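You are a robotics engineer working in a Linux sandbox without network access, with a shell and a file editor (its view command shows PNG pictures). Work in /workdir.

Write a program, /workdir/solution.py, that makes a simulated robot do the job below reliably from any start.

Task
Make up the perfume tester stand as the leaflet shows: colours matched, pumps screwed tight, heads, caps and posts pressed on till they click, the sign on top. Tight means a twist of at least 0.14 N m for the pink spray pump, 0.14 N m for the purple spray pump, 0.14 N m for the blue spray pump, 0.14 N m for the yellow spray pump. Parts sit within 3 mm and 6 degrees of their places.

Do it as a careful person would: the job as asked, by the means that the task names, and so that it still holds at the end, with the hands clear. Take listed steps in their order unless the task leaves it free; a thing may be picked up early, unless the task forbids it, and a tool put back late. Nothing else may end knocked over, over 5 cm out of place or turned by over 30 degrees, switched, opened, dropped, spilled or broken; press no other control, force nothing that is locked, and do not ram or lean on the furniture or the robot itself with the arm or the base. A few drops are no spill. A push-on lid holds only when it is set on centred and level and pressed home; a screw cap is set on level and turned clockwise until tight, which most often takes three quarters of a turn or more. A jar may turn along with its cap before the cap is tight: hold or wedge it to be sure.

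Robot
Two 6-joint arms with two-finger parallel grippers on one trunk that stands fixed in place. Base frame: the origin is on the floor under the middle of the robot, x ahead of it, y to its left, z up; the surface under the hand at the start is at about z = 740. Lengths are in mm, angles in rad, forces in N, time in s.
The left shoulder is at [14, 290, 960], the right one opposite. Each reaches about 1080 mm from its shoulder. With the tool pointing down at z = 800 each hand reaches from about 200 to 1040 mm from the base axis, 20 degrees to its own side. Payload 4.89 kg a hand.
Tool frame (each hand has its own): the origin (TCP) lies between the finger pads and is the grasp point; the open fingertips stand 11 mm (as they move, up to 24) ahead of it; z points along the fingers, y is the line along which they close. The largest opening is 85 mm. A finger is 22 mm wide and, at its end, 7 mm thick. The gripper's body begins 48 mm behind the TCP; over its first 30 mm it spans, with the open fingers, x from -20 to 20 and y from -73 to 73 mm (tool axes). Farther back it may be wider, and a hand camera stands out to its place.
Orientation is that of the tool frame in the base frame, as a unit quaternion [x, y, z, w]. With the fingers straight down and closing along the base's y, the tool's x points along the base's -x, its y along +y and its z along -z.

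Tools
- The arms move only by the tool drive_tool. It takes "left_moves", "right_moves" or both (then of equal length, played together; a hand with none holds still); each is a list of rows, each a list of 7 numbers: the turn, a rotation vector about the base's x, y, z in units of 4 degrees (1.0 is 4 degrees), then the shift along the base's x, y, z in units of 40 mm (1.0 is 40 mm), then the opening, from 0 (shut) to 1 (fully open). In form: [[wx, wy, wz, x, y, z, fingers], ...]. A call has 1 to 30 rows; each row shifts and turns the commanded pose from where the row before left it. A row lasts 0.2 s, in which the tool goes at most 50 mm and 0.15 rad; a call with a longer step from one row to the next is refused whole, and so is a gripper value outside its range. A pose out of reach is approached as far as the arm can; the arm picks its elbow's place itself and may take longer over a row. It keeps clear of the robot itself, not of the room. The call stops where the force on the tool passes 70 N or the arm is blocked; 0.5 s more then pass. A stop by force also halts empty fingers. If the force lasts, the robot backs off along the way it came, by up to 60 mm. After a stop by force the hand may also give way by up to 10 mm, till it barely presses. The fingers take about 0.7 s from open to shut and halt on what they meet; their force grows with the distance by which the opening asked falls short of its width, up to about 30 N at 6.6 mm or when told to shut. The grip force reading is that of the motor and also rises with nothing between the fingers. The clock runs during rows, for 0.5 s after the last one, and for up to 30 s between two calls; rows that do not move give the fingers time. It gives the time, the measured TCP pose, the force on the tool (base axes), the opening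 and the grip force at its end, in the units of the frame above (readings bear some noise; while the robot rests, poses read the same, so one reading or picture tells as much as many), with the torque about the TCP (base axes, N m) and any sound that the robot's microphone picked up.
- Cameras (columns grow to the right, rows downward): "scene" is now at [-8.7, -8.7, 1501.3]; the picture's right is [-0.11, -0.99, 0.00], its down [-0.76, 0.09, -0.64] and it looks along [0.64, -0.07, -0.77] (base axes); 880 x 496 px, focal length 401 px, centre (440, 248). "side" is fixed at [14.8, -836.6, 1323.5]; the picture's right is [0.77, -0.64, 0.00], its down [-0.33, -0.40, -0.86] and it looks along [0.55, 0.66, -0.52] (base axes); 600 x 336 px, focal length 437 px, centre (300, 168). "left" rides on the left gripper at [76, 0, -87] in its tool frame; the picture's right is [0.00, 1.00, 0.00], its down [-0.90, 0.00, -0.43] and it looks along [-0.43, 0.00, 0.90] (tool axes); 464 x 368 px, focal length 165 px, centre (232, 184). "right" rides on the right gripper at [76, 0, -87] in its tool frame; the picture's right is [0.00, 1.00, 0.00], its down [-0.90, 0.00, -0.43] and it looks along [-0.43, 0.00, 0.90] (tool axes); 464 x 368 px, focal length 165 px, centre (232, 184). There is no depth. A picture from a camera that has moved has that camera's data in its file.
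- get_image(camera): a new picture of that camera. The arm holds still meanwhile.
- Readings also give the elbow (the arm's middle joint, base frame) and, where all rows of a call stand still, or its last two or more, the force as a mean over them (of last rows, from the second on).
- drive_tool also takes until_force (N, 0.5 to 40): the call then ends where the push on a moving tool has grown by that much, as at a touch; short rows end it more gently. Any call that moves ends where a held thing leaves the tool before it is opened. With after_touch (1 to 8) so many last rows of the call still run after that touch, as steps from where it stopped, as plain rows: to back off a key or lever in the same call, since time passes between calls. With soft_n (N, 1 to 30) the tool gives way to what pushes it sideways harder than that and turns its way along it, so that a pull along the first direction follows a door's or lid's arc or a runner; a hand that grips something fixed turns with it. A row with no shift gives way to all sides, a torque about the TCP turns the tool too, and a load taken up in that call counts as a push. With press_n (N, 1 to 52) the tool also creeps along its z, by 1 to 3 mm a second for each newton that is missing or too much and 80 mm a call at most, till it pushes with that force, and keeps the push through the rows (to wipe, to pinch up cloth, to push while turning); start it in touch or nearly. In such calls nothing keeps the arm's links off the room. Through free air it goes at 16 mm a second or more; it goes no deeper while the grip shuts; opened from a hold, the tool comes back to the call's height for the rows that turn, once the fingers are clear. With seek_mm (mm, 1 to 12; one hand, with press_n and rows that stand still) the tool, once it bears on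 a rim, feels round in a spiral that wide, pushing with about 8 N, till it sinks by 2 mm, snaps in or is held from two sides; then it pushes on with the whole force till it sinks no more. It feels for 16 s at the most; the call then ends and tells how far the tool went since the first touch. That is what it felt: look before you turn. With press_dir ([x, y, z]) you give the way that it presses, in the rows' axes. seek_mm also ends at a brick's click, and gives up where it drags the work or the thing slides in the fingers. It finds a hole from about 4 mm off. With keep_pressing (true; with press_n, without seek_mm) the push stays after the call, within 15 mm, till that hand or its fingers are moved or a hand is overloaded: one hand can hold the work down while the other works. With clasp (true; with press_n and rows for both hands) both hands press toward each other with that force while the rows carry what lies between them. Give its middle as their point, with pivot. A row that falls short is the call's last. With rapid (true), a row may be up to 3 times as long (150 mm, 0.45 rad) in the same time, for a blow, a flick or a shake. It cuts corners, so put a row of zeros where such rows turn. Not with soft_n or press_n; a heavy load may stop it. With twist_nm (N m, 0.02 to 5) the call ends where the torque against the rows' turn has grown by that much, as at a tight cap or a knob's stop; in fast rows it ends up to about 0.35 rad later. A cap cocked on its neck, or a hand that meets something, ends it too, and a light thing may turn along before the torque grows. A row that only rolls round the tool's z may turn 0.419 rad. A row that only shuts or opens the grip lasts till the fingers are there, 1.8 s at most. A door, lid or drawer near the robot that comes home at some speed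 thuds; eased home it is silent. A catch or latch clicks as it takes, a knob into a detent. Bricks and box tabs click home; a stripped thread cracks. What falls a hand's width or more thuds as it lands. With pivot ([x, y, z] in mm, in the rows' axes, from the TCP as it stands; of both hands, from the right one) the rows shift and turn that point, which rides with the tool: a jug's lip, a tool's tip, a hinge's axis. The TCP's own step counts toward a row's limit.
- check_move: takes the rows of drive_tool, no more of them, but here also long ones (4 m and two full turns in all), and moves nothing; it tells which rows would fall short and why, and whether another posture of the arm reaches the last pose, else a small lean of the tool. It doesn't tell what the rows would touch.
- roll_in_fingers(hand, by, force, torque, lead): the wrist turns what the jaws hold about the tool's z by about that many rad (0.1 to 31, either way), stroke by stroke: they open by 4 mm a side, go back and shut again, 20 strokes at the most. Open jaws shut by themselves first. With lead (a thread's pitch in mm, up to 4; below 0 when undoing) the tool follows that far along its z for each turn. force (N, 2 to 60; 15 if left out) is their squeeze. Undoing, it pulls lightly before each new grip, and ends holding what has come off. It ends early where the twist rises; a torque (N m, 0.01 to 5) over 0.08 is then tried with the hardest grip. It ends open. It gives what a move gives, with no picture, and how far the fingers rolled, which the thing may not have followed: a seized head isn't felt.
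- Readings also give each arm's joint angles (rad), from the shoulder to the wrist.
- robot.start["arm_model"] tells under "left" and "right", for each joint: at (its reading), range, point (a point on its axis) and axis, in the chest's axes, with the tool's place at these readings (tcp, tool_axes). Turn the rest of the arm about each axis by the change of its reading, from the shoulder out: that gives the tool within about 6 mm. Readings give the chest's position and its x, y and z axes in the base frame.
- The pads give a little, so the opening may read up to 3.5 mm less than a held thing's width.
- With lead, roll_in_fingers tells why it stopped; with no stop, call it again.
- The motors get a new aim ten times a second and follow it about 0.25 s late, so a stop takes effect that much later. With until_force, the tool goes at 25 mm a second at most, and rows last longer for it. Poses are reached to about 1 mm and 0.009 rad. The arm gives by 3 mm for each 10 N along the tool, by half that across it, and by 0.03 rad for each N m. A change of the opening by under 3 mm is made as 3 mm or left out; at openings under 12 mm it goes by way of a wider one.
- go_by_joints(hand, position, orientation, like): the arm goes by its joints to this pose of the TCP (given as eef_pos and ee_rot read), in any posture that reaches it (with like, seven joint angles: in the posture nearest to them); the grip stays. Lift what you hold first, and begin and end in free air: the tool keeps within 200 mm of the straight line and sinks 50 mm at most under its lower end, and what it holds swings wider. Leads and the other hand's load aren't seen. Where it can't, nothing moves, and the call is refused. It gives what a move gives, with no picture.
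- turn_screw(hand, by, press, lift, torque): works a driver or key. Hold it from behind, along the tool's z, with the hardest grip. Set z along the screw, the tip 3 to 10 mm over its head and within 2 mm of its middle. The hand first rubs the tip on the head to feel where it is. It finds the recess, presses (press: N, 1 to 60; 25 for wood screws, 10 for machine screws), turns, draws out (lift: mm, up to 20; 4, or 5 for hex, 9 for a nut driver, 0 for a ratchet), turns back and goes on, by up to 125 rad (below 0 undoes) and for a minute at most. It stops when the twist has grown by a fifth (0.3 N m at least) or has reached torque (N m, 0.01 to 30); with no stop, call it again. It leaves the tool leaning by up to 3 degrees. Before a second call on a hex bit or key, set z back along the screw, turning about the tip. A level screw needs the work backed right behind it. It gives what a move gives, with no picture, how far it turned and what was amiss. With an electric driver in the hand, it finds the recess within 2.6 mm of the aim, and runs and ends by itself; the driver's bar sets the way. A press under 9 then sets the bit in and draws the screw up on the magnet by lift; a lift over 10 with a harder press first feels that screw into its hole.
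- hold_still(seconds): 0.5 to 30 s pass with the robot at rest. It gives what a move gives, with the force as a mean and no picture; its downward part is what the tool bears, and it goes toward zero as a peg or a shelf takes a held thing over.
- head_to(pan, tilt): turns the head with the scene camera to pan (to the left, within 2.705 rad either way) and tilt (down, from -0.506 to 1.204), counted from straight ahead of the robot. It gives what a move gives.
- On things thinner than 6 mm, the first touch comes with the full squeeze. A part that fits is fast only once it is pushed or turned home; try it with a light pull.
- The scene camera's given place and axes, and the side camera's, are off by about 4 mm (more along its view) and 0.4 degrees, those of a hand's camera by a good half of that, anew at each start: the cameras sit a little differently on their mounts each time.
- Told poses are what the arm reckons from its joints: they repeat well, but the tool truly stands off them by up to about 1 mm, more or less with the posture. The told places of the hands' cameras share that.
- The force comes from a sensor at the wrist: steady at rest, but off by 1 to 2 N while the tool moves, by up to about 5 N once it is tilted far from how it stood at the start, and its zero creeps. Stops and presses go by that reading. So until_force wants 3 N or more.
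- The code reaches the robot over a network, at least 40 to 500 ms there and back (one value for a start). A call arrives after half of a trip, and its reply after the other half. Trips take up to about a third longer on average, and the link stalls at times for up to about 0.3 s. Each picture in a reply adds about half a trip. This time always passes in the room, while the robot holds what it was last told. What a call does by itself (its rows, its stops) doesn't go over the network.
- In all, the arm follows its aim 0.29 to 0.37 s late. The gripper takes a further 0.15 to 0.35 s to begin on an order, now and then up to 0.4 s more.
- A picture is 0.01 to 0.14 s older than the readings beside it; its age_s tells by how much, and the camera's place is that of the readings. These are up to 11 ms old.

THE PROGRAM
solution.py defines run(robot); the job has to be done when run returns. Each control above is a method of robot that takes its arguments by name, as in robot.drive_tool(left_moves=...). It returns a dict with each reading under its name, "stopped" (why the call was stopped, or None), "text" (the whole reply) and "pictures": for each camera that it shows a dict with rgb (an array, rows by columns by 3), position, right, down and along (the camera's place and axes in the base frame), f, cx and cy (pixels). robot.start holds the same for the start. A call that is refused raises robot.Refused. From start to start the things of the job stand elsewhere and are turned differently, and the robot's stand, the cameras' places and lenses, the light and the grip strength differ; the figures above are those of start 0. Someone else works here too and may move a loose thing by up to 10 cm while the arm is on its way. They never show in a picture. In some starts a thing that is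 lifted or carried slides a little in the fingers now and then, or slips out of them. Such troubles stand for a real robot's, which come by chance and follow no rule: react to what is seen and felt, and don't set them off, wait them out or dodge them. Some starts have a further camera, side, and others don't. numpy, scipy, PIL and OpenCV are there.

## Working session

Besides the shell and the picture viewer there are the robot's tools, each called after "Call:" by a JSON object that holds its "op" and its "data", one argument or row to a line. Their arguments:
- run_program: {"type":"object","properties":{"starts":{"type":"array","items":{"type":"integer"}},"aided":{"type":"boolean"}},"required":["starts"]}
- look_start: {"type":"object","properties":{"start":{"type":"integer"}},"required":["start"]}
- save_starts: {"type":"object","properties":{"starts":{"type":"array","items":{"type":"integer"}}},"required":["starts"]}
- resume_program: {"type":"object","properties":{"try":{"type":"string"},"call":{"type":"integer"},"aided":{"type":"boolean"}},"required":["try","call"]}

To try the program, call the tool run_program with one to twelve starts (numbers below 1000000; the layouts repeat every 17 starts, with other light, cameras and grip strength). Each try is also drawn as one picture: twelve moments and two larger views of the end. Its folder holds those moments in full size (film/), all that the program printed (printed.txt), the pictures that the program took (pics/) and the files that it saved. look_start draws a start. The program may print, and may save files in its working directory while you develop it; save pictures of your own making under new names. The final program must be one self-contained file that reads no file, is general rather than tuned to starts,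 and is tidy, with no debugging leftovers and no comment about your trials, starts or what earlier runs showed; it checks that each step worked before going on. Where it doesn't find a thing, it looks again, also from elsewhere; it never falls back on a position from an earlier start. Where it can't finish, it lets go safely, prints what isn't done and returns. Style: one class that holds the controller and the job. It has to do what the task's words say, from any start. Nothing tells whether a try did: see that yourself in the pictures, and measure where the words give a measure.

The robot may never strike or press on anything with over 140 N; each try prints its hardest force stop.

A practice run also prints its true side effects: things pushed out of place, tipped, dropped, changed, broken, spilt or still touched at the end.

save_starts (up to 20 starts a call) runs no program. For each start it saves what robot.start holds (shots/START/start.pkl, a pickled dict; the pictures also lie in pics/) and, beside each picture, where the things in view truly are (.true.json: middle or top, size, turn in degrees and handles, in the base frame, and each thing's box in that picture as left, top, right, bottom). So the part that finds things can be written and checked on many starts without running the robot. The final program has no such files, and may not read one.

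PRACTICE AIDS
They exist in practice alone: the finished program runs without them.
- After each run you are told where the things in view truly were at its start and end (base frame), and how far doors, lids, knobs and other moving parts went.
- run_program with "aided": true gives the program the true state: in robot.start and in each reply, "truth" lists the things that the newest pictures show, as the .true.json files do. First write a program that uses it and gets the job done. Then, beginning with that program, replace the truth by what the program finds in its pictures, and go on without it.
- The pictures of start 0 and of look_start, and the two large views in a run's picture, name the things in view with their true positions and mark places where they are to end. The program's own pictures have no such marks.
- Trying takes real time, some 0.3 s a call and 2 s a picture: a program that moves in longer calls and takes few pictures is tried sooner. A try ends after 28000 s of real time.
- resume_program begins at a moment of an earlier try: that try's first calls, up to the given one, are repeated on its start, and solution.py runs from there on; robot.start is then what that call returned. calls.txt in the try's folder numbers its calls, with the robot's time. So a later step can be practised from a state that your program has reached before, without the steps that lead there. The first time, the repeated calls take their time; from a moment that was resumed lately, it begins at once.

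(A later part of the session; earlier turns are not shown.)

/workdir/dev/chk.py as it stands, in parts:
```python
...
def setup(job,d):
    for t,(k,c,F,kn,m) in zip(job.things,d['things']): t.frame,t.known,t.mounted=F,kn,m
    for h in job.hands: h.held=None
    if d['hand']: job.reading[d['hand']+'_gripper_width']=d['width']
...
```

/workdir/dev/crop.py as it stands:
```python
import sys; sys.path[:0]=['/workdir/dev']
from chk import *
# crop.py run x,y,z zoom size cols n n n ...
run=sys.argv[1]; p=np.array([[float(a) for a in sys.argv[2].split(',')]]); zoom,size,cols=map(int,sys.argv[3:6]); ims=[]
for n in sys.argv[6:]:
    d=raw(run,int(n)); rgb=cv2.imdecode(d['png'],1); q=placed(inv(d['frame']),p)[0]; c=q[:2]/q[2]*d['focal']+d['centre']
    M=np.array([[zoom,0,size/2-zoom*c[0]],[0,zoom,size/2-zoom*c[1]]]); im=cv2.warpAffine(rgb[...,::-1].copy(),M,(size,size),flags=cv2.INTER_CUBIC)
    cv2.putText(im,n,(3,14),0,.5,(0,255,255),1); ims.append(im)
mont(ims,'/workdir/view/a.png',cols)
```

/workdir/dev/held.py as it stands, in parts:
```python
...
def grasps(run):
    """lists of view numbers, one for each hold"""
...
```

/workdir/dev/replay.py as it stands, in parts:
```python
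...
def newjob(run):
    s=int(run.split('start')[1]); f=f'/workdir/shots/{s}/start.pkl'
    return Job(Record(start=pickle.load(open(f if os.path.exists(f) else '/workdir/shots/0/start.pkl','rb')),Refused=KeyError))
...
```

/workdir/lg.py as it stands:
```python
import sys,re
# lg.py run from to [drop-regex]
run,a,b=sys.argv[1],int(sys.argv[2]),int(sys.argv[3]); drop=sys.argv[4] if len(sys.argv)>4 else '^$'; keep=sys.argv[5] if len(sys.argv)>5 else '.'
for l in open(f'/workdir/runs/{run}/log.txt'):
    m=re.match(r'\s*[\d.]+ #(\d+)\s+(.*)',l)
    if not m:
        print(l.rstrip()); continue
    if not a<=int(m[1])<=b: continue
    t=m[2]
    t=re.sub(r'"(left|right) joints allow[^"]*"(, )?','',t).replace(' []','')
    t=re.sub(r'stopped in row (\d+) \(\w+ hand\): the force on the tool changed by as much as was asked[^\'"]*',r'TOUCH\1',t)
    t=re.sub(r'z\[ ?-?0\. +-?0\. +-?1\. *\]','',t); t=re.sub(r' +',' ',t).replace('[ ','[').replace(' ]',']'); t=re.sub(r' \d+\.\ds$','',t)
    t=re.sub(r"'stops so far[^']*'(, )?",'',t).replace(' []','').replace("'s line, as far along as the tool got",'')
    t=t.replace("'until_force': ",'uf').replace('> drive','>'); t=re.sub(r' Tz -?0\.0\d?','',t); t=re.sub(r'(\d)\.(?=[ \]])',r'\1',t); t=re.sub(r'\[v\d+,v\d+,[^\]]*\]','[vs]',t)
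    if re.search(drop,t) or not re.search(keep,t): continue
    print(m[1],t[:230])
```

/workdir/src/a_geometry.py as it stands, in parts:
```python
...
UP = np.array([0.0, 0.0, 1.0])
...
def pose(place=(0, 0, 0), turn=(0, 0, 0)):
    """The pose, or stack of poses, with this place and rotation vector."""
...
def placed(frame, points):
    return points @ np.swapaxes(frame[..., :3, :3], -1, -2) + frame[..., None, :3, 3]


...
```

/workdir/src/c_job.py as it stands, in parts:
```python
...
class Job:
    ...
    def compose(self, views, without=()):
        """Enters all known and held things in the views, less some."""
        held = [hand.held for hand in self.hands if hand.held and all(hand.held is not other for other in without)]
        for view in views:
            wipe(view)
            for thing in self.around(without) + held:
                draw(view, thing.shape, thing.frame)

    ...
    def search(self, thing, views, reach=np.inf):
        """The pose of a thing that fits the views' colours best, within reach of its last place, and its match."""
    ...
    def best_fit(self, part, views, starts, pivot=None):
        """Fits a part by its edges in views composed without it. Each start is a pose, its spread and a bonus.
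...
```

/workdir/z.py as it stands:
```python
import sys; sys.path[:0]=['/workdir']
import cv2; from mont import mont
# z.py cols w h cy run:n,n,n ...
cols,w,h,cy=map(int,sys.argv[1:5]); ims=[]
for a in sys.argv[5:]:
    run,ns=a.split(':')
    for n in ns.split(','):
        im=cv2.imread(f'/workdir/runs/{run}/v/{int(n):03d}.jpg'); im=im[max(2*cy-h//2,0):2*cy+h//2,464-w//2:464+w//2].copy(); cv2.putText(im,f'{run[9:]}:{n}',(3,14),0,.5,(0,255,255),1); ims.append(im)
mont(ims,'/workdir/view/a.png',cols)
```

View /workdir/view/a.png

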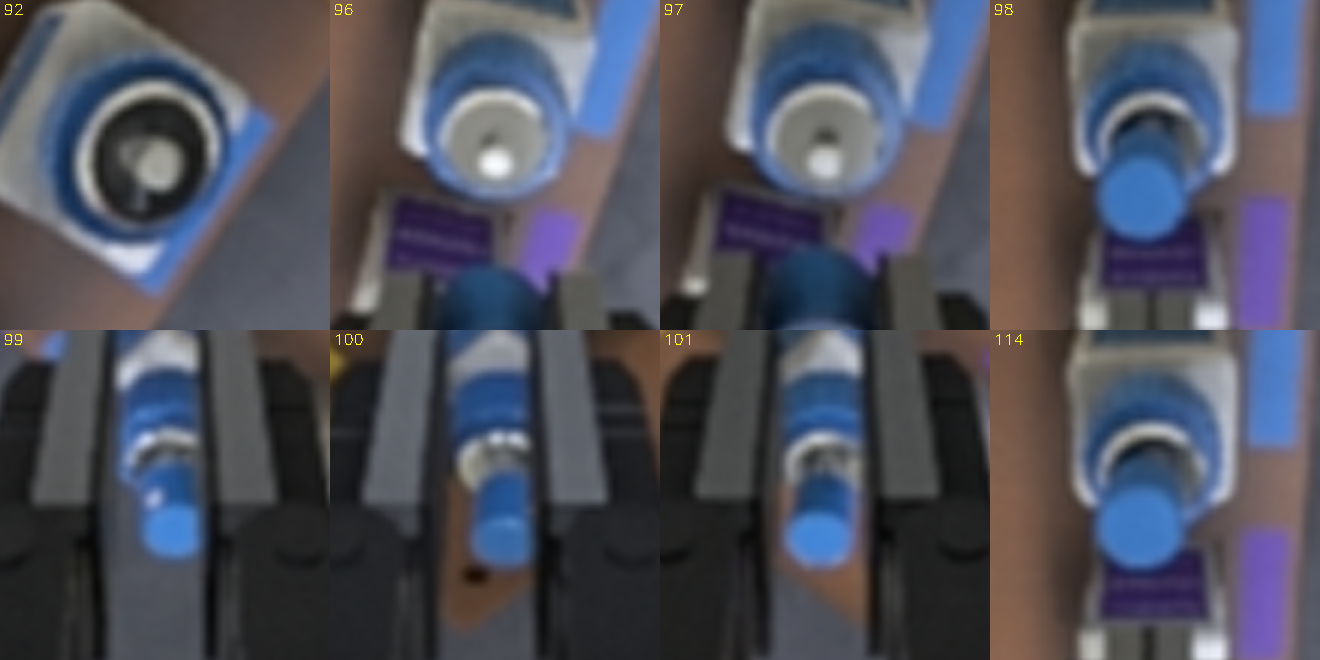

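```bash
cd /workdir; export OMP_NUM_THREADS=1; cat > dev/clicks.py <<'E'
import sys; sys.path[:0]=['/workdir/dev']
from chk import *
num=r'[-\d.e]+'
def vec(s): return np.array([float(a) for a in re.findall(num,s)])
for kind in sys.argv[2:]:
  rows=[]
  for dd in sorted(glob.glob(f'/workdir/runs/{sys.argv[1]}_start*')):
    run=dd.split('/')[-1]; L=open(dd+'/log.txt').read().split('\n'); cur=None
    for i,l in enumerate(L):
        if m:=re.search(r'#(\d+) +advance (\w+) (\w+)',l): k=m[3]; col=m[2]; c=m[1]
        if m:=re.search(r'look (\d+)',l): n=int(m[1])
        if (m:=re.search(r'best_fit .* d(\[[^\]]*\])',l)): dfit=vec(m[1])
        if (m:=re.search(r'> drive . \d+ .*?(\[[-\d., ]+\]) F (\[[^\]]*\])',l)):
            pos,F=vec(m[1]),vec(m[2])
            if cur is not None: cur.append((pos,F))
        if (m:=re.search(r' lower \w+ (\[[^\]]*\]).*-> (\S+)',l)): seat=vec(m[1]); p0=pos; cur=[]; h=float(m[2]); nl=n; dl=dfit
        if (m:=re.search(r' push .*-> (\S+)',l)) and k==kind:
            d=raw(run,nl); part=(d['tool']@d['load'])[:3,3]+dl; off=part-d['tool'][:3,3]
            top=max(cur,key=lambda a:a[1][2]); e0=(p0+off-seat)[:2]; e1=(top[0]+off-seat)[:2]
            sl=len(cur)-2
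            rows.append((run[9:],c,m[1],norm(e0),norm(e1),max(a[1][2] for a in cur),norm(top[1][:2]),len(cur)-1,h))
            cur=None
  print(kind)
  last=None
  for r in rows:
    if r[0]!=last: print(f'\n {r[0]:>2}',end=' '); last=r[0]
    print(f"{'ok' if r[2]=='True' else 'NO'} e{r[3]:.1f}/{r[4]:.1f} F{r[5]:.0f}/{r[6]:.0f} n{r[7]} |",end=' ')
  print()
E
python dev/clicks.py 015 head cap post; for a in '18 311 350' '23 326 365' '24 385 425' '26 277 318' '31 493 540'; do set -- $a; echo == $1; python lg.py 015_start$1 $2 $3 'measure |below' | sed -n '/ press /,/advance/p' | grep -E 'inspect|> ' | tail -9 | cut -c1-120; done
```

```text
== 18
343 > r 13 {uf5} [596.4, 148.2, 890.8] F [0.4, -0.2, 0.2] w 0.0 26.3 ["TOUCH6"]
344 > r 3 [596.3, 148.2, 890.5] F [-0.1, -0.9, 5.7] w 0.0 23.1
345 > r 3 [596.3, 148.3, 890.4] F [-1.0, -1.7, 11.2] w 0.0 22.8
346 > r 3 [596.4, 148.7, 890.1] F [-2.0, -1.8, 17.0] w 0.0 23.2
347 > r 3 [596.5, 148.7, 890.0] F [-1.9, -0.8, 20.3] w 0.0 23.0
348 > r 3 [596.7, 148.7, 887.6] F [-3.2, -1.5, 21.5] w 0.0 23.4 ['heard: snap']
349 > r 1 [596.5, 148.4, 888.1] F [0.1, -0.1, 0.9] w 0.0 26.6
349 push right 8 50 -> True
350 > r 5 [596.9, 148.4, 933.1] F [0.5, -0.2, -0.9] w 0.0 26.4
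== 23
358 > r 13 {uf5} [688.5, -203.2, 891.0] F [-0.6, -0.5, 1.2] w 0.0 26.0 ["TOUCH8"]
359 > r 3 [688.5, -203.1, 890.8] F [-1.7, -0.5, 6.8] w 0.0 22.4
360 > r 3 [688.9, -202.9, 890.7] F [-2.5, -1.2, 13.3] w 0.0 22.4
361 > r 3 [689.0, -202.8, 890.6] F [-3.3, -1.3, 19.7] w 0.0 21.9
362 > r 3 [689.3, -202.7, 890.5] F [-4.5, -1.1, 26.1] w 0.0 22.0
363 > r 3 [689.1, -202.9, 887.8] F [-5.0, -1.2, 25.6] w 0.0 22.4 ['heard: snap']
364 > r 1 [688.7, -203.0, 887.8] F [0.0, 0.1, 1.4] w 0.0 22.5
364 push right 8 50 -> True
365 > r 5 [688.6, -202.8, 935.5] F [-0.4, -0.4, 0.2] w 0.0 25.5
== 24
418 > r 3 [507.7, 65.4, 890.7] F [0.6, -0.1, 6.7] w 0.0 26.2
419 > r 3 [508.0, 65.1, 890.4] F [-0.3, -1.7, 13.0] w 0.0 25.7
420 > r 3 [508.3, 65.9, 890.4] F [-1.1, -2.7, 18.9] w 0.0 25.8
421 > r 3 [508.4, 65.8, 890.3] F [0.0, -3.2, 23.4] w 0.0 25.8
422 > r 3 [508.0, 65.9, 887.7] F [-1.7, -4.7, 25.6] w 0.0 25.9 ['heard: snap']
423 > r 1 [507.2, 65.6, 888.2] F [1.8, 0.1, 1.6] w 0.0 28.2
423 push right 8 50 -> True
424 > r 5 [508.0, 65.7, 932.9] F [1.2, 0.6, -0.2] w 0.0 27.6
425 inspect pink head h 0.04
== 26
308 > r 13 {uf5} [455.8, -79.5, 890.5] F [0.0, 0.1, 0.3] w 0.0 23.0 ["TOUCH7"]
309 > r 3 [456.1, -79.3, 890.3] F [-1.2, -0.9, 6.8] w 0.0 23.2
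310 > r 3 [456.2, -78.8, 890.1] F [-1.8, -1.1, 14.3] w 0.0 23.4
311 > r 3 [456.0, -79.0, 889.9] F [-1.1, -0.2, 20.8] w 0.0 23.0
312 > r 3 [456.4, -79.1, 886.9] F [-1.6, -0.5, 21.8] w 0.0 23.4 ['heard: snap']
313 > r 1 [456.0, -79.4, 887.6] F [0.3, 0.6, 2.6] w 0.0 23.3
313 push right 8 50 -> True
314 > r 5 [455.3, -79.1, 932.8] F [0.2, -0.1, -0.2] w 0.0 24.1
315 inspect purple head h 0.87
== 31
527 > l 3 [739.0, -65.8, 933.9] F [-0.8, -0.7, 11.8] w 0.0 25.2
528 > l 3 [739.3, -65.6, 933.8] F [-0.7, 0.1, 17.0] w 0.0 24.7
529 > l 3 [739.8, -65.4, 933.7] F [-0.3, -0.5, 21.5] w 0.0 25.3
530 > l 3 [740.0, -65.9, 933.7] F [-1.1, -0.7, 25.2] w 0.0 25.2
531 > l 3 [739.3, -66.0, 932.8] F [-2.1, -0.4, 29.9] w 0.0 24.5 ['heard: snap']
532 > l 1 [738.7, -65.2, 933.1] F [-0.1, -1.1, 2.4] w 0.0 24.8
532 push left 8 50 -> True
533 > l 4 [738.3, -65.0, 976.8] F [-0.5, -0.4, 0.8] w 0.0 27.8
534 inspect the post h -0.59Traceback (most recent call last):
  File "/workdir/dev/clicks.py", line 19, in <module>
    top=max(cur,key=lambda a:a[1][2]); e0=(p0+off-seat)[:2]; e1=(top[0]+off-seat)[:2]
TypeError: 'NoneType' object is not iterable
```

```bash
cd /workdir; export OMP_NUM_THREADS=1; sed -i "s/and k==kind:/and k==kind and cur is not None:/" dev/clicks.py; python dev/clicks.py 015 head cap post
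```

```text
head

 13 ok e0.8/0.9 F11/2 n3 | ok e0.5/0.6 F15/3 n4 | ok e0.6/1.6 F22/4 n5 | ok e0.4/0.9 F17/4 n4 | 
 17 ok e0.4/1.3 F21/4 n5 | ok e0.5/0.6 F23/3 n6 | ok e0.3/1.1 F15/4 n4 | ok e0.1/0.7 F20/3 n5 | 
 18 ok e0.5/0.8 F18/4 n5 | ok e0.4/1.1 F19/4 n5 | NO e0.9/0.1 F24/5 n6 | ok e0.2/1.0 F13/2 n4 | 
 19 ok e0.3/0.6 F22/4 n6 | ok e0.6/1.1 F18/3 n5 | ok e0.8/1.2 F18/4 n5 | ok e0.6/1.2 F18/4 n5 | 
 20 ok e0.2/0.4 F13/2 n4 | ok e0.6/0.8 F28/4 n6 | NO e0.4/1.1 F31/6 n6 | ok e0.7/1.4 F19/2 n5 | 
 21 ok e0.7/0.8 F24/4 n6 | ok e0.4/0.5 F24/4 n6 | ok e0.3/0.3 F16/3 n4 | ok e0.6/0.9 F17/2 n4 | 
 22 ok e0.4/1.8 F23/2 n6 | ok e0.4/1.0 F18/4 n4 | ok e0.4/1.2 F14/3 n4 | ok e0.9/0.9 F14/2 n4 | 
 23 ok e0.8/1.1 F18/5 n5 | ok e0.4/1.4 F23/3 n5 | NO e0.6/1.6 F25/2 n6 | ok e0.3/1.7 F12/1 n4 | 
 24 ok e0.7/0.7 F20/1 n5 | ok e0.6/0.9 F21/2 n5 | ok e0.8/0.5 F20/3 n5 | NO e0.4/0.6 F25/4 n6 | 
 26 NO e0.4/1.9 F23/1 n5 | ok e0.4/1.5 F23/3 n6 | ok e0.5/0.9 F17/3 n4 | ok e0.4/0.8 F20/4 n5 | 
 31 ok e0.2/0.9 F16/3 n4 | ok e0.2/0.4 F14/2 n4 | ok e0.4/1.3 F24/5 n6 | ok e0.5/1.1 F15/3 n4 | 
cap

 13 ok e0.5/0.4 F14/3 n2 | ok e0.5/0.2 F15/3 n2 | ok e0.3/0.1 F13/4 n2 | ok e0.7/0.5 F28/6 n4 | 
 17 ok e0.4/0.7 F18/2 n3 | ok e0.4/0.3 F19/5 n3 | ok e0.5/0.1 F25/6 n4 | ok e0.3/0.3 F24/6 n4 | 
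 18 ok e0.4/0.6 F21/6 n4 | ok e0.3/0.4 F25/7 n4 | ok e0.6/0.7 F22/3 n4 | ok e0.3/0.2 F19/5 n3 | 
 19 ok e0.2/0.2 F16/4 n3 | ok e0.5/1.0 F24/3 n5 | ok e0.3/1.1 F25/4 n5 | ok e0.3/0.9 F11/1 n2 | 
 21 ok e0.9/0.8 F18/3 n3 | ok e0.3/0.7 F18/4 n3 | ok e0.3/0.3 F13/2 n2 | ok e0.4/0.8 F19/3 n3 | 
 22 ok e0.5/1.1 F17/1 n3 | ok e0.5/0.8 F19/5 n3 | ok e0.6/0.7 F25/5 n4 | ok e0.3/0.8 F26/6 n4 | 
 23 ok e0.4/0.6 F19/4 n3 | ok e0.3/0.4 F17/5 n3 | ok e0.4/0.2 F23/4 n4 | ok e0.5/0.7 F16/4 n3 | 
 24 ok e0.3/0.9 F28/4 n5 | ok e0.9/0.9 F25/4 n4 | ok e0.1/0.7 F23/2 n4 | ok e0.5/0.5 F20/3 n3 | 
 26 ok e0.5/0.6 F20/3 n3 | ok e0.3/0.9 F24/1 n4 | ok e1.2/2.0 F28/4 n4 | ok e0.7/1.0 F29/3 n5 | 
 31 ok e0.7/0.9 F19/4 n3 | ok e0.4/0.4 F19/6 n3 | ok e0.3/0.5 F24/4 n4 | ok e0.3/0.9 F22/3 n4 | 
post

 13 ok e1.2/0.5 F18/5 n2 | ok e1.6/1.4 F14/3 n2 | 
 17 ok e0.0/0.5 F28/6 n5 | ok e0.9/0.4 F21/4 n3 | 
 18 ok e0.6/0.1 F21/4 n4 | ok e1.5/1.3 F15/1 n2 | 
 19 ok e0.2/0.2 F22/3 n5 | ok e0.3/0.3 F24/3 n4 | 
 21 ok e0.8/0.7 F27/4 n5 | ok e0.3/0.6 F18/6 n3 | 
 22 ok e0.7/1.3 F18/1 n3 | ok e1.2/1.5 F15/1 n2 | 
 23 ok e0.6/1.0 F18/4 n3 | ok e0.8/1.4 F24/2 n5 | 
 24 ok e0.8/0.8 F16/3 n2 | ok e0.5/0.3 F22/4 n4 | 
 26 ok e1.2/1.2 F13/1 n2 | ok e0.4/0.3 F17/9 n2 | 
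 31 ok e1.0/0.7 F23/5 n4 | NO e0.5/0.6 F29/2 n6 | 
```

```bash
cd /workdir; python lg.py 015_start26 506 525 'measure ' | cut -c1-170; echo ...; python lg.py 015_start26 586 597 'measure ' | cut -c1-170; echo ...;  python lg.py 015_start26 659 700 'measure |> ' | cut -c1-170; echo; python lg.py 015_start23 505 524 'measure |> ' | cut -c1-170;  python lg.py 015_start23 565 572 'measure |> ' | cut -c1-170
```

```text
506 look 127
506 below yellow pump sup 0.68
506 sight_seat yellow cap [-0.22 -0.31 -0]
506 best_fit yellow cap [v127] sup 0.84 col 0.17 d[-0.15 -0.03 0.07] r[-0 0 -0]
506 inspect yellow cap h 0.07
506 advance the post plan(the post left cost=2.5 w=7.9 lean=-0 at=[610.03 259.38 909.5]y34.3)
506 fetch plan(the post left cost=2.5 w=7.9 lean=-0 at=[610.03 259.38 909.5]y34.3)
506 park right
507 > r 21 [329.4, -600.7, 1079.8] F [-0.1, 0.7, 0.0] w 36.0 0.0
508 > l 14 [610.8, 257.7, 1006.9] F [-1.1, 0.7, 0.3] w 16.0 0.1
509 > l 2 [610.3, 260.1, 1008.0] F [-0.7, 0.5, 0.1] w 16.0 0.1
510 look 128
510 best_fit the post [v128] sup 0.90 col 0.15 d[0.01 0.99 -0] r[0 -0 -0.14]
510 sight the post left -> True
511 > l 3 {uf5} [609.8, 261.3, 997.8] F [-1.4, 0.5, 0.0] w 16.0 0.0
512 > l 13 {uf5} [609.8, 261.4, 938.2] F [-0.9, 0.7, 1.0] w 16.0 0.1
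513 look 129
513 best_fit the post [v129] sup 0.89 col 0.36 d[-0.22 0.01 -0] r[-0 -0 -0.45]
513 sight the post left -> True
514 > l 3 {uf5} [609.9, 260.4, 932.7] F [-1.0, 0.0, 0.2] w 16.0 0.1
515 > l 5 {uf5} [610.1, 260.3, 912.7] F [-0.5, 0.2, 0.7] w 16.0 0.0
516 > l 4 {uf5} [610.1, 260.1, 908.2] F [-1.2, 0.2, 0.6] w 16.0 0.1
517 > l 2 [610.2, 260.1, 908.1] F [-1.2, 0.3, 0.9] w 8.0 33.2
518 look 130
518 best_fit the post [v130] sup 0.79 col 0.25 d[0.22 -0.04 -0.07] r[-0.05 -0.07 -0]
519 > l 3 [609.9, 260.1, 937.7] F [-1.0, 0.5, -1.1] w 8.0 32.6
519 insert left [541.58 -9.62 769.99]y-130.6
520 > l 30 [542.2, -8.0, 964.4] F [-1.0, 0.5, 0.3] w 8.0 33.6
521 look 131
521 best_fit the post [v131] sup 0.82 col 0.01 d[0.19 -0.08 -0.28] r[-0.01 0.05 0]
521 sight_seat the post [0 0 0]
522 > l 2 [540.3, -9.6, 955.1] F [-1.1, 0.5, -0.2] w 8.0 33.3
523 look 132
523 best_fit the post [v132] sup 0.87 col -0.03 d[0 -0.04 -0.1] r[0.01 0.05 0]
523 sight_seat the post [0 0 0]
524 > l 3 {uf4} [540.6, -12.1, 950.3] F [-1.0, 0.3, -0.3] w 8.0 32.6
525 > l 5 {uf10} [539.7, -12.1, 935.3] F [-0.6, 0.3, -0.5] w 8.0 32.7
...
586 > l 22 {uf10} [543.9, -10.3, 930.9] F [-0.3, 0.5, 0.6] w 7.6 32.8 ["TOUCH9"]
586 lower left [543.81 -10.59 769.99]y-130.6 -> 17.86
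587 > l 1 [543.6, -10.1, 940.2] F [-0.7, 0.7, -1.0] w 7.6 33.4
588 > l 3 {uf4} [542.7, -9.8, 935.4] F [-0.8, 0.7, -0.4] w 7.6 32.4
589 > l 22 {uf10} [543.3, -10.1, 931.0] F [-1.1, 1.0, 0.6] w 7.6 32.6 ["TOUCH9"]
589 lower left [543.81 -10.59 769.99]y-130.6 -> 17.96
589 !! insert RuntimeError("it doesn't go in")
589 !! advance RuntimeError("it doesn't go in")
589 recover 
590 > l 3 [543.3, -10.1, 931.0] F [-1.6, 1.0, 0.3] w 7.6 32.6
590 advance the post None
590 insert left [541.07 -12.2 769.99]y-130.6
591 > l 6 [539.6, -11.9, 965.0] F [-0.2, 0.4, 0.0] w 7.6 33.1
592 look 133
592 best_fit the post [v133] sup 0.84 col -0.03 d[-0.36 -0 0.12] r[0.05 0.11 -0]
592 sight_seat the post [0 0 0]
593 > l 2 [539.8, -10.9, 954.6] F [-1.1, 0.6, 0.1] w 7.6 32.6
594 look 134
594 best_fit the post [v134] sup 0.85 col 0.06 d[-0.17 -0.01 0.02] r[0.02 0.06 -0]
594 sight_seat the post [0 0 0]
595 > l 3 {uf4} [539.8, -11.8, 951.1] F [-1.3, 0.5, -0.5] w 7.6 32.6
596 > l 5 {uf10} [540.6, -12.0, 934.8] F [-1.1, 1.1, -0.1] w 7.6 32.7
597 > l 22 {uf10} [540.9, -12.2, 931.0] F [-0.8, 0.3, 0.4] w 7.6 32.4 ["TOUCH9"]
597 lower left [541.1 -12.09 769.99]y-130.5 -> 18.10
...
660 !! insert RuntimeError("it doesn't go in")
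660 !! advance RuntimeError("it doesn't go in")
660 recover 
661 advance the post None
661 set_down left
663 look 135
663 best_fit the post [v135] sup 0.77 col 0.12 d[0.39 -0.04 0.17] r[-0.04 -0.08 -0]
665 release left
667 advance the post plan(the post left cost=3.3 w=7.9 lean=-0 at=[612.85 201.7 909.5]y-86.9)
667 fetch plan(the post left cost=3.3 w=7.9 lean=-0 at=[612.85 201.7 909.5]y-86.9)
669 look 136
669 best_fit the post [v136] sup 0.83 col 0.16 d[-2.97 -1.66 -0] r[-0 -0 -0.06]
672 look 137
672 best_fit the post [v137] sup 0.89 col 0.35 d[0.26 0.26 -0] r[-0 0 -0.17]
677 look 138
677 best_fit the post [v138] sup 0.85 col 0.34 d[0.05 0.16 -0.12] r[-0.08 0.01 0]
678 insert left [497.46 -248.09 770.01]y-145.5
680 look 139
680 best_fit the post [v139] sup 0.75 col -0.12 d[-0.08 -0.09 -0.15] r[-0.01 0.08 -0]
680 sight_seat the post [0 0 0]
682 look 140
682 best_fit the post [v140] sup 0.84 col -0.04 d[-0.04 -0.04 -0.12] r[0.01 0.06 -0]
682 sight_seat the post [0 0 0]
688 release left
691 look 141
691 sight_seat the post [0 0 0]
691 best_fit the post [v141] sup 0.87 col -0.01 d[0.25 -0.3 -0.66] r[-0 0 0.01]
691 inspect the post h -0.66
691 advance the post plan(the post left cost=6.3 w=7.9 lean=-0 at=[609.76 260.47 909.5]y-100.6)
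691 fetch plan(the post left cost=6.3 w=7.9 lean=-0 at=[609.76 260.47 909.5]y-100.6)
693 look 142
693 best_fit the post [v142] sup 0.21 col -0.59 d[-1.61 -2.36 0] r[-0 0 -0]
693 !! fetch RuntimeError('it has moved')
693 !! advance RuntimeError('it has moved')
693 recover 
693 release left
694 advance the post None
694 locate the post
696 look 143
698 look 144
700 look 145

505 look 126
505 below pink pump sup 0.67
505 sight_seat pink cap [0.73 0.72 0]
505 best_fit pink cap [v126] sup 0.92 col 0.24 d[0.12 0.25 0.64] r[-0 -0 0]
505 inspect pink cap h 0.64
505 advance the post plan(the post left cost=3.1 w=7.9 lean=-0 at=[759.33 149.2 909.5]y54.4)
505 fetch plan(the post left cost=3.1 w=7.9 lean=-0 at=[759.33 149.2 909.5]y54.4)
505 park right
508 look 127
508 best_fit the post [v127] sup 0.85 col 0.18 d[0.28 0.7 -0] r[0 -0 0.01]
511 look 128
511 best_fit the post [v128] sup 0.85 col 0.37 d[0.1 0.18 -0] r[0 -0 0.21]
516 look 129
516 best_fit the post [v129] sup 0.74 col 0.07 d[0.06 -0.89 -0.16] r[-0.05 -0.17 -0]
517 insert left [728.79 -35.97 769.99]y-123.3
519 look 130
519 best_fit the post [v130] sup 0.67 col 0.12 d[0.23 -0.18 -0.1] r[-0.04 -0.01 0]
519 sight_seat the post [0 0 0]
521 look 131
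521 best_fit the post [v131] sup 0.72 col 0.09 d[0.04 -0.1 -0.02] r[-0.02 0.02 0]
521 sight_seat the post [0 0 0]
```

```bash
cd /workdir; export OMP_NUM_THREADS=1; python - <<'E'
import sys; sys.path[:0]=['/workdir/dev']
from chk import *
for run,ns in (('015_start26',(128,129,130,131,132,133,134,135,136,138,139,140)),('015_start23',(127,128,129,130,131,132))):
  for n in ns:
    d=raw(run,n); print(run[9:],n,d['tool'][:3,3].round(1),[(t['centre'],t['tilt'],t['yaw']) for t in d['truth'] if 'post' in t['name']],[ (t['centre'],t['yaw']) for t in d['truth'] if 'stand' in t['name']], (d['tool']@d['load'])[:3,2].round(3) if d['held'] else '')
E
python lg.py 015_start23 520 580 'measure |> ' | cut -c1-100 | head -5;  grep ' lower ' runs/015_start23/log.txt | tail -20 | head -18 | cut -c1-60 | awk '{printf "%s %s %s| ", $2,$5,$6}'; python z.py 4 330 500 200 015_start26:129,130,131,132
```

```text
26 128 [ 610.4  260.3 1009.9] [] [([474.0, -118.0, 755.0], -101.0)] 
26 129 [610.1 261.2 940. ] [] [([474.0, -118.0, 755.0], -101.0)] 
26 130 [609.9 260.3 909.7] [] [([474.0, -118.0, 755.0], -101.0)] [0. 0. 1.]
26 131 [541.1  -8.  966.6] [] [([474.0, -118.0, 755.0], -101.0)] [-0.    0.01  1.  ]
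26 132 [539.3  -9.9 956.9] [] [([474.0, -118.0, 755.0], -101.0)] [-0. -0.  1.]
26 133 [538.7 -12.  967.2] [] [([474.0, -118.0, 755.0], -101.0)] [-0.  0.  1.]
26 134 [539.  -11.2 956.5] [] [([474.0, -118.0, 755.0], -101.0)] [-0.  0.  1.]
26 135 [609.  260.2 970.2] [] [([474.0, -118.0, 755.0], -101.0)] [-0.01  0.    1.  ]
26 136 [ 611.6  202.  1010.1] [] [([474.0, -118.0, 755.0], -101.0)] 
26 138 [609.2 199.7 909.7] [] [([474.0, -118.0, 755.0], -101.0)] [ 0. -0.  1.]
26 139 [ 495.8 -247.4  966.7] [] [([474.0, -118.0, 755.0], -101.0)] [0. 0. 1.]
26 140 [ 496.5 -244.1  956.8] [] [([474.0, -118.0, 755.0], -101.0)] [0. 0. 1.]
23 127 [ 760.3  149.1 1009. ] [] [([706.0, -164.0, 755.0], -78.0)] 
23 128 [760.6 150.  939. ] [] [([706.0, -164.0, 755.0], -78.0)] 
23 129 [759.8 149.9 910. ] [] [([706.0, -164.0, 755.0], -78.0)] [ 0. -0.  1.]
23 130 [726.7 -35.5 966.4] [] [([706.0, -164.0, 755.0], -78.0)] [0. 0. 1.]
23 131 [723.9 -38.4 956.5] [] [([706.0, -164.0, 755.0], -78.0)] [0. 0. 1.]
23 132 [726.6 -39.  955.9] [] [([706.0, -164.0, 755.0], -78.0)] 
521 look 131
521 best_fit the post [v131] sup 0.72 col 0.09 d[0.04 -0.1 -0.02] r[-0.02 0.02 0]
521 sight_seat the post [0 0 0]
576 release left
579 look 132
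#524 [726.05 -39.03| #527 [726.72 -38.03| #530 [725.39 -40.03| #533 [725.52 -37.96| #536 [727.25 -39.1| #539 [724.86 -38.96| #542 [726.59 -40.1| #545 [726.18 -36.95| #548 [727.91 -38.1| #551 [724.2 -39.96| #554 [725.93 -41.1| #557 [727.38 -37.03| #560 [724.73 -41.03| #563 [724.32 -37.88| #566 [727.79 -40.17| #569 [724.98 -36.88| #572 [728.45 -39.17| #598 [ 776.59| 
```

View /workdir/view/a.png

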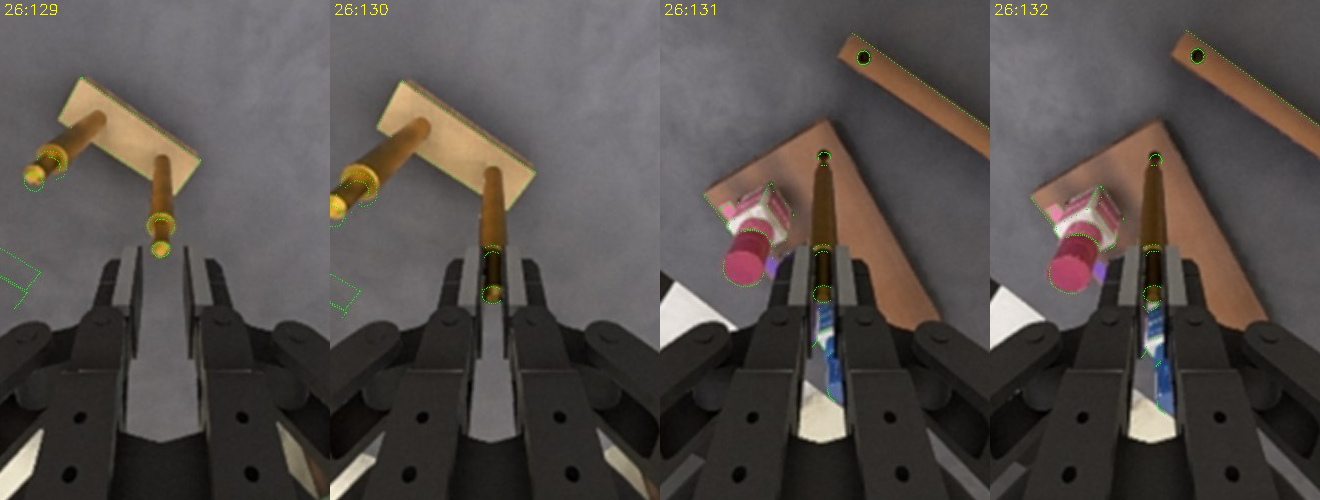

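```bash
cd /workdir; export OMP_NUM_THREADS=1; cat > dev/t9.py <<'E'
import sys; sys.path[:0]=['/workdir/dev']
from chk import *
np.set_printoptions(precision=1,suppress=True,linewidth=200)
def go(run):
    job=newjob(run); out=[]
    for g in grasps(run):
        d=raw(run,g[0])
        if d['things'][d['held']][0]!='post': continue
        row=f'{run[9:]} {g[0]}'
        for n in [g[0]-2,g[0]-1]+g[:3]:
            e=raw(run,n); setup(job,e); h=next(h for h in job.hands if h.name==e['hand']); h.twist=inv(e['told'])@e['frame']; v=mk(job,e)
            part=job.things[d['held']]; F=e['tool']@d['load'] if e['held'] else d['tool']@d['load']
            job.compose([v],[part]); pivot=F@pose(UP*125); pivot[:3,:3]=e['tool'][:3,:3]
            f=job.best_fit(part,[v],[(pivot@pose(turn=(0,a,0))@inv(pivot)@F,(1 if not e['held'] else .4,1 if not e['held'] else .4,.3,.02,.02,0),-abs(a)) for a in (-.04,-.02,0,.02,.04)],pivot)
            tip=(placed(f.frame,np.array([[0,0,-19.5],[0,0,125]]))-placed(F,np.array([[0,0,-19.5],[0,0,125]])))@e['tool'][:3,:3]
            row+=f' | {tip[0,:2]} {tip[1,0]:.1f} {f.support:.2f}'
        out.append(row)
    return out
import multiprocessing as mp
with mp.Pool(2) as p:
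    for o in p.imap(go,[d.split('/')[-1] for d in sorted(glob.glob('/workdir/runs/015_*'))]):
        for r in o: print(r)
E
python dev/t9.py; python dev/crop.py 015_start26 541,-11,812 10 330 4 131 132 133 134
```

```text
13 154 | [-0.9 -0.8] 0.7 0.87 | [-0.4 -0. ] 1.1 0.84 | [-1.  -0.6] 0.5 0.80 | [ 3.1 -1.9] 0.7 0.71 | [ 1.  -1.7] 0.7 0.65
13 160 | [-0.6 -0.4] 0.7 0.85 | [-0.5 -0.4] 1.0 0.79 | [-1.4 -0.2] 0.6 0.84 | [ 0.6 -1.4] 0.1 0.62 | [ 0.6 -1.2] 0.0 0.66
17 124 | [-0.5 -0.8] 0.7 0.80 | [-0.6 -0.7] 0.8 0.89 | [-0.6 -0.8] 0.4 0.64 | [0.1 0.5] -0.1 0.53 | [0.8 0. ] -0.1 0.46
17 130 | [-1.2 -1.2] 0.2 0.76 | [-0.9 -1.1] 0.6 0.92 | [-1.  -0.7] 0.4 0.82 | [-0.8 -0.5] 0.3 0.80 | [-0.4 -0.5] 0.3 0.82
18 125 | [-2.4 -0.1] -0.1 0.78 | [-1.9  0.3] 0.1 0.85 | [-1.3 -0.4] 0.1 0.82 | [-1.2 -0.1] 0.1 0.76 | [-0.2 -0.2] 0.2 0.85
18 131 | [-1.3 -0.9] 0.3 0.73 | [-1.7 -0.7] 0.0 0.87 | [-1.4 -1.2] 0.2 0.87 | [-0.  -0.3] 0.2 0.78 | [-0.9 -0.1] 0.2 0.83
19 152 | [-2.1 -0.5] 0.2 0.82 | [-1.4 -0.7] 0.7 0.71 | [-2.2 -1.1] 0.5 0.68 | [-1.4 -1.5] 0.5 0.66 | [ 0.2 -1.7] 0.5 0.62
19 158 | [-0.5 -0.2] 0.6 0.78 | [-0.6 -0.4] 1.2 0.81 | [ 0.7 -0.9] -0.1 0.71 | [ 0.5 -1.3] -0.2 0.67 | [ 0.4 -1.5] -0.2 0.66
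21 124 | [-0.4  0.8] 0.7 0.84 | [-0.5  0.4] 0.7 0.76 | [-0.6 -0.6] 0.5 0.83 | [ 0.  -0.7] 0.3 0.76 | [ 0.5 -0.8] 0.3 0.77
21 130 | [-0.9 -0.7] 0.2 0.88 | [-0.9 -0.6] 0.4 0.98 | [-0.9 -1.1] 0.1 0.78 | [-0.4 -0.7] 0.2 0.74 | [-0.7 -0.9] 0.2 0.74
22 133 | [-1.2 -0.8] 0.4 0.84 | [-0.8 -1.4] 0.9 0.85 | [-1.1 -1.8] 0.3 0.79 | [-0.9 -1.4] 0.3 0.73 | [-0.6 -1.4] 0.2 0.73
22 139 | [-1.8  0.6] 0.2 0.75 | [-1.5  0.7] 0.4 0.84 | [-1.4 -0.7] 0.3 0.77 | [-0.4 -1.4] 0.2 0.74 | [-0.6 -1.3] 0.2 0.70
23 129 | [-0.4 -1.2] 0.7 0.85 | [-0.3 -0.8] 0.8 0.87 | [-0.2 -1.3] 0.5 0.83 | [-0.2 -0.4] 0.5 0.75 | [-0.4 -0.3] 0.5 0.76
23 135 | [ 0.1 -1.6] 1.2 0.95 | [-0.  -1.2] 1.3 0.93 | [ 0.4 -1.1] -0.2 0.78 | [ 0.4 -0.7] -0.1 0.79 | [ 1.2 -0.5] -0.2 0.77
24 137 | [-0.4 -0.5] 0.6 0.90 | [-0.6 -0.3] 0.9 0.87 | [-0.1 -0.5] -0.0 0.79 | [-0.9 -0.5] 0.6 0.84 | [ 0.4 -0.3] -0.3 0.70
24 143 | [-1.5  1.1] -0.3 0.85 | [-1.4  0.9] -0.3 0.80 | [-1.5  0.6] -0.1 0.79 | [ 1.8 -0.5] -0.0 0.72 | [ 0.5 -0. ] -0.1 0.70
26 130 | [-1.  -0.5] -0.1 0.89 | [-0.6 -0.5] 0.2 0.90 | [-0.5 -0.5] 0.1 0.86 | [-0.7 -0.1] 0.2 0.83 | [-0.6 -0.1] 0.2 0.86
26 138 | [-0.5  0.1] 0.5 0.84 | [-0.   0.2] 1.1 0.89 | [-0.8 -0. ] 0.3 0.84 | [-0.8 -0.1] 0.2 0.75 | [-0.7 -0.1] 0.2 0.85
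26 168 | [ 0.1 -0.6] 0.2 0.49 | [ 0.  -0.7] 0.0 0.43 | [0.2 0. ] 0.2 0.61 | [-0.2  0. ] -0.2 0.74 | [-0.3  0. ] -0.3 0.76
31 124 | [-0.4 -0.2] 0.5 0.89 | [-0.2 -0.1] 0.8 0.92 | [-0.7 -0.2] 0.4 0.85 | [ 3.2 -0.1] 0.0 0.66 | [ 0.8 -0.2] 0.0 0.63
31 130 | [0.  0.3] 0.7 0.85 | [-0.2  0.4] 1.0 0.91 | [0.1 0.1] 0.5 0.86 | [0.1 0.1] 0.6 0.85 | [0.1 0.1] 0.7 0.81
```

View /workdir/view/a.png

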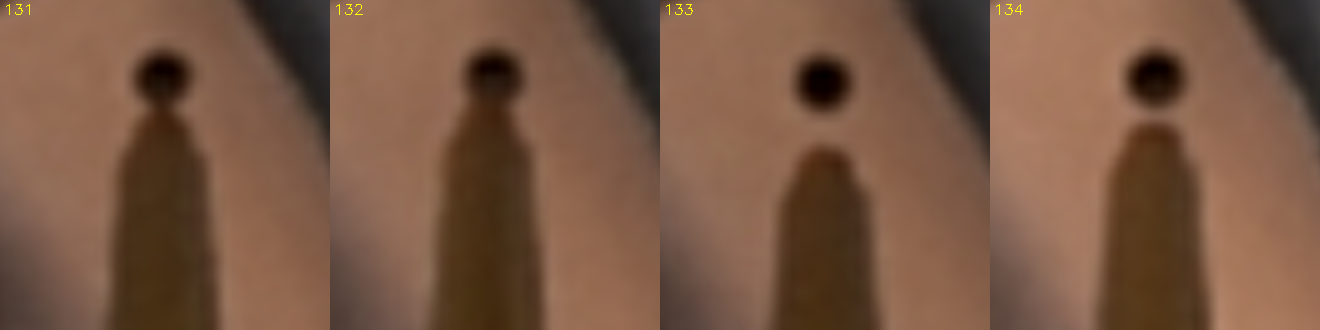

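```bash
cd /workdir; python lg.py 015_start26 500 545 'best_fit|sight_seat|look' | grep -E 'measure the stand|TOUCH|lower' | cut -c1-150 | head -24; python lg.py 015_start26 590 790 '^$' 'measure the stand|lower' | cut -c1-150 | grep -vE -- '-> 1[78]\.' ; echo;  python lg.py 015_start23 517 545 'best_fit|sight_seat|look' | grep -E 'measure the stand|TOUCH|lower' | cut -c1-150 | head -12; python lg.py 015_start23 569 600 '^$' 'measure the stand|lower|TOUCH' | cut -c1-150
```

```text
506 measure the stand [v127] [1.50,1.50,0,0,0,0.01] -> 0.85 d[-0.04 -0.12 -0] r[-0 0 -0.02] [472.25 -118.7 740]y-100.6
521 measure the stand [v131] [1.50,1.50,0,0,0,0.01] -> 0.71 d[-0.05 -1.89 0] r[0 -0 0.13] [472.2 -120.6 740]y-100.5
523 measure the stand [v132] [1.50,1.50,0,0,0,0.01] -> 0.79 d[-0.37 -0.74 0] r[0 0 -0.09] [471.83 -121.33 740]y-100.6
526 > l 22 {uf10} [540.2, -12.3, 931.7] F [-0.9, 0.5, 0.6] w 8.0 32.9 ["TOUCH9"]
526 lower left [541.07 -12.2 769.99]y-130.6 -> 18.67
529 > l 22 {uf10} [541.0, -11.5, 931.7] F [-0.8, 0.1, 0.2] w 8.0 32.3 ["TOUCH9"]
529 lower left [541.85 -11.28 769.99]y-130.6 -> 18.66
532 > l 22 {uf10} [539.5, -12.2, 931.8] F [-0.7, 0.5, 0.9] w 8.0 32.4 ["TOUCH9"]
532 lower left [540.29 -13.11 769.99]y-130.6 -> 18.76
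535 > l 22 {uf10} [539.7, -10.4, 931.7] F [-1.1, 0.1, 0.4] w 8.0 32.8 ["TOUCH9"]
535 lower left [540.67 -11.06 769.99]y-130.6 -> 18.66
538 > l 22 {uf10} [541.7, -12.5, 931.7] F [-1.0, 0.6, 1.2] w 8.0 32.6 ["TOUCH9"]
538 lower left [542.25 -12.42 769.99]y-130.6 -> 18.66
541 > l 22 {uf10} [539.4, -11.7, 931.5] F [-1.0, 0.3, 0.7] w 8.0 32.2 ["TOUCH9"]
541 lower left [539.89 -11.98 769.99]y-130.6 -> 18.46
544 > l 22 {uf10} [540.6, -13.3, 931.6] F [-1.1, 0.5, 0.2] w 8.0 33.0 ["TOUCH9"]
544 lower left [541.47 -13.33 769.99]y-130.6 -> 18.56
592 measure the stand [v133] [1.50,1.50,0,0,0,0.01] -> 0.81 d[0 0.34 -0] r[-0 0 0.05] [471.83 -121 740]y-100.5
594 measure the stand [v134] [1.50,1.50,0,0,0,0.01] -> 0.76 d[0.24 -0.37 -0] r[-0 0 0.07] [472.08 -121.37 740]y-100.5
680 measure the stand [v139] [1.50,1.50,0,0,0,0.01] -> 0.70 d[0.79 3.27 0] r[0 0 -0.07] [472.87 -118.1 740]y-100.5
682 measure the stand [v140] [1.50,1.50,0,0,0,0.01] -> 0.70 d[-0.14 -0.01 0] r[0 0 -0.01] [472.73 -118.1 740]y-100.6
685 lower left [497.94 -244.86 770.01]y-145.6 -> -0.09
691 measure the stand [v141] [1.50,1.50,0,0,0,0.01] -> 0.67 d[0.01 -0.04 -0] r[0 0 -0] [472.74 -118.14 740]y-100.6
757 measure the stand [v169] [1.50,1.50,0,0,0,0.01] -> 0.63 d[0 0.09 -0] r[0 0 0] [472.74 -118.06 740]y-100.6
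759 measure the stand [v170] [1.50,1.50,0,0,0,0.01] -> 0.73 d[0.52 -0.03 -0] r[0 0 0.07] [473.27 -118.09 740]y-100.5
762 lower left [542.23 -8.96 769.99]y49.5 -> 0.98
768 measure the stand [v171] [1.50,1.50,0,0,0,0.01] -> 0.63 d[0.36 0.16 -0] r[-0 0 0.03] [473.63 -117.93 740]y-100.5
782 measure the stand [v175] [1.50,1.50,0,0,0,0.01] -> 0.77 d[-0.64 0.27 0] r[-0 -0 -0.12] [472.99 -117.66 740]y-100.6
784 measure the stand [v176] [1.50,1.50,0,0,0,0.01] -> 0.76 d[-0.34 -0.13 0] r[0 -0 -0.02] [472.65 -117.79 740]y-100.6
787 lower right [519.83 -126.6 885.3]y79.4 -> -0.49
790 measure the stand [v177] [1.50,1.50,0,0,0,0.01] -> 0.65 d[-0.39 -0.41 -0] r[0 -0 -0.06] [472.26 -118.2 740]y-100.7

519 measure the stand [v130] [1.50,1.50,0,0,0,0.01] -> 0.82 d[-2.89 -2.21 0] r[-0 -0 -0.1] [703.34 -165.44 740]y-78.4
521 measure the stand [v131] [1.50,1.50,0,0,0,0.01] -> 0.73 d[-0.24 -0.77 0] r[-0 -0 -0.07] [703.1 -166.22 740]y-78.4
524 > l 22 {uf10} [724.9, -39.3, 933.9] F [0.5, 0.0, 0.6] w 8.0 31.8 ["TOUCH9"]
524 lower left [726.05 -39.03 769.99]y-123.4 -> 19.24
527 > l 22 {uf10} [726.2, -38.0, 933.7] F [0.9, 0.4, 0.5] w 8.0 31.3 ["TOUCH9"]
527 lower left [726.72 -38.03 769.99]y-123.4 -> 19.04
530 > l 22 {uf10} [724.0, -40.2, 933.8] F [0.4, 0.2, 0.3] w 8.0 31.6 ["TOUCH10"]
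530 lower left [725.39 -40.03 769.99]y-123.4 -> 19.14
533 > l 22 {uf10} [724.6, -38.4, 933.9] F [0.1, -0.1, 0.4] w 8.0 32.1 ["TOUCH9"]
533 lower left [725.52 -37.96 769.99]y-123.4 -> 19.24
536 > l 22 {uf10} [726.6, -38.8, 933.8] F [0.3, 0.4, 0.5] w 8.0 31.6 ["TOUCH9"]
536 lower left [727.25 -39.1 769.99]y-123.4 -> 19.14
569 > l 22 {uf10} [724.0, -36.8, 933.3] F [-0.1, -0.2, 0.4] w 8.0 31.7 ["TOUCH10"]
569 lower left [724.98 -36.88 769.99]y-123.4 -> 18.64
572 lower left [728.45 -39.17 769.99]y-123.4 -> -0.06
579 measure the stand [v132] [1.50,1.50,0,0,0,0.01] -> 0.80 d[-0.41 -0.15 -0] r[-0 -0 0.04] [702.69 -166.37 740]y-78.4
593 measure the stand [v136] [1.50,1.50,0,0,0,0.01] -> 0.98 d[2.48 2.25 0] r[-0 0 0.13] [705.16 -164.12 740]y-78.3
595 measure the stand [v137] [1.50,1.50,0,0,0,0.01] -> 0.91 d[0.01 -0.07 -0] r[-0 0 0] [705.18 -164.19 740]y-78.3
598 lower right [776.59 -271.92 770.01]y11.7 -> -2.45
```

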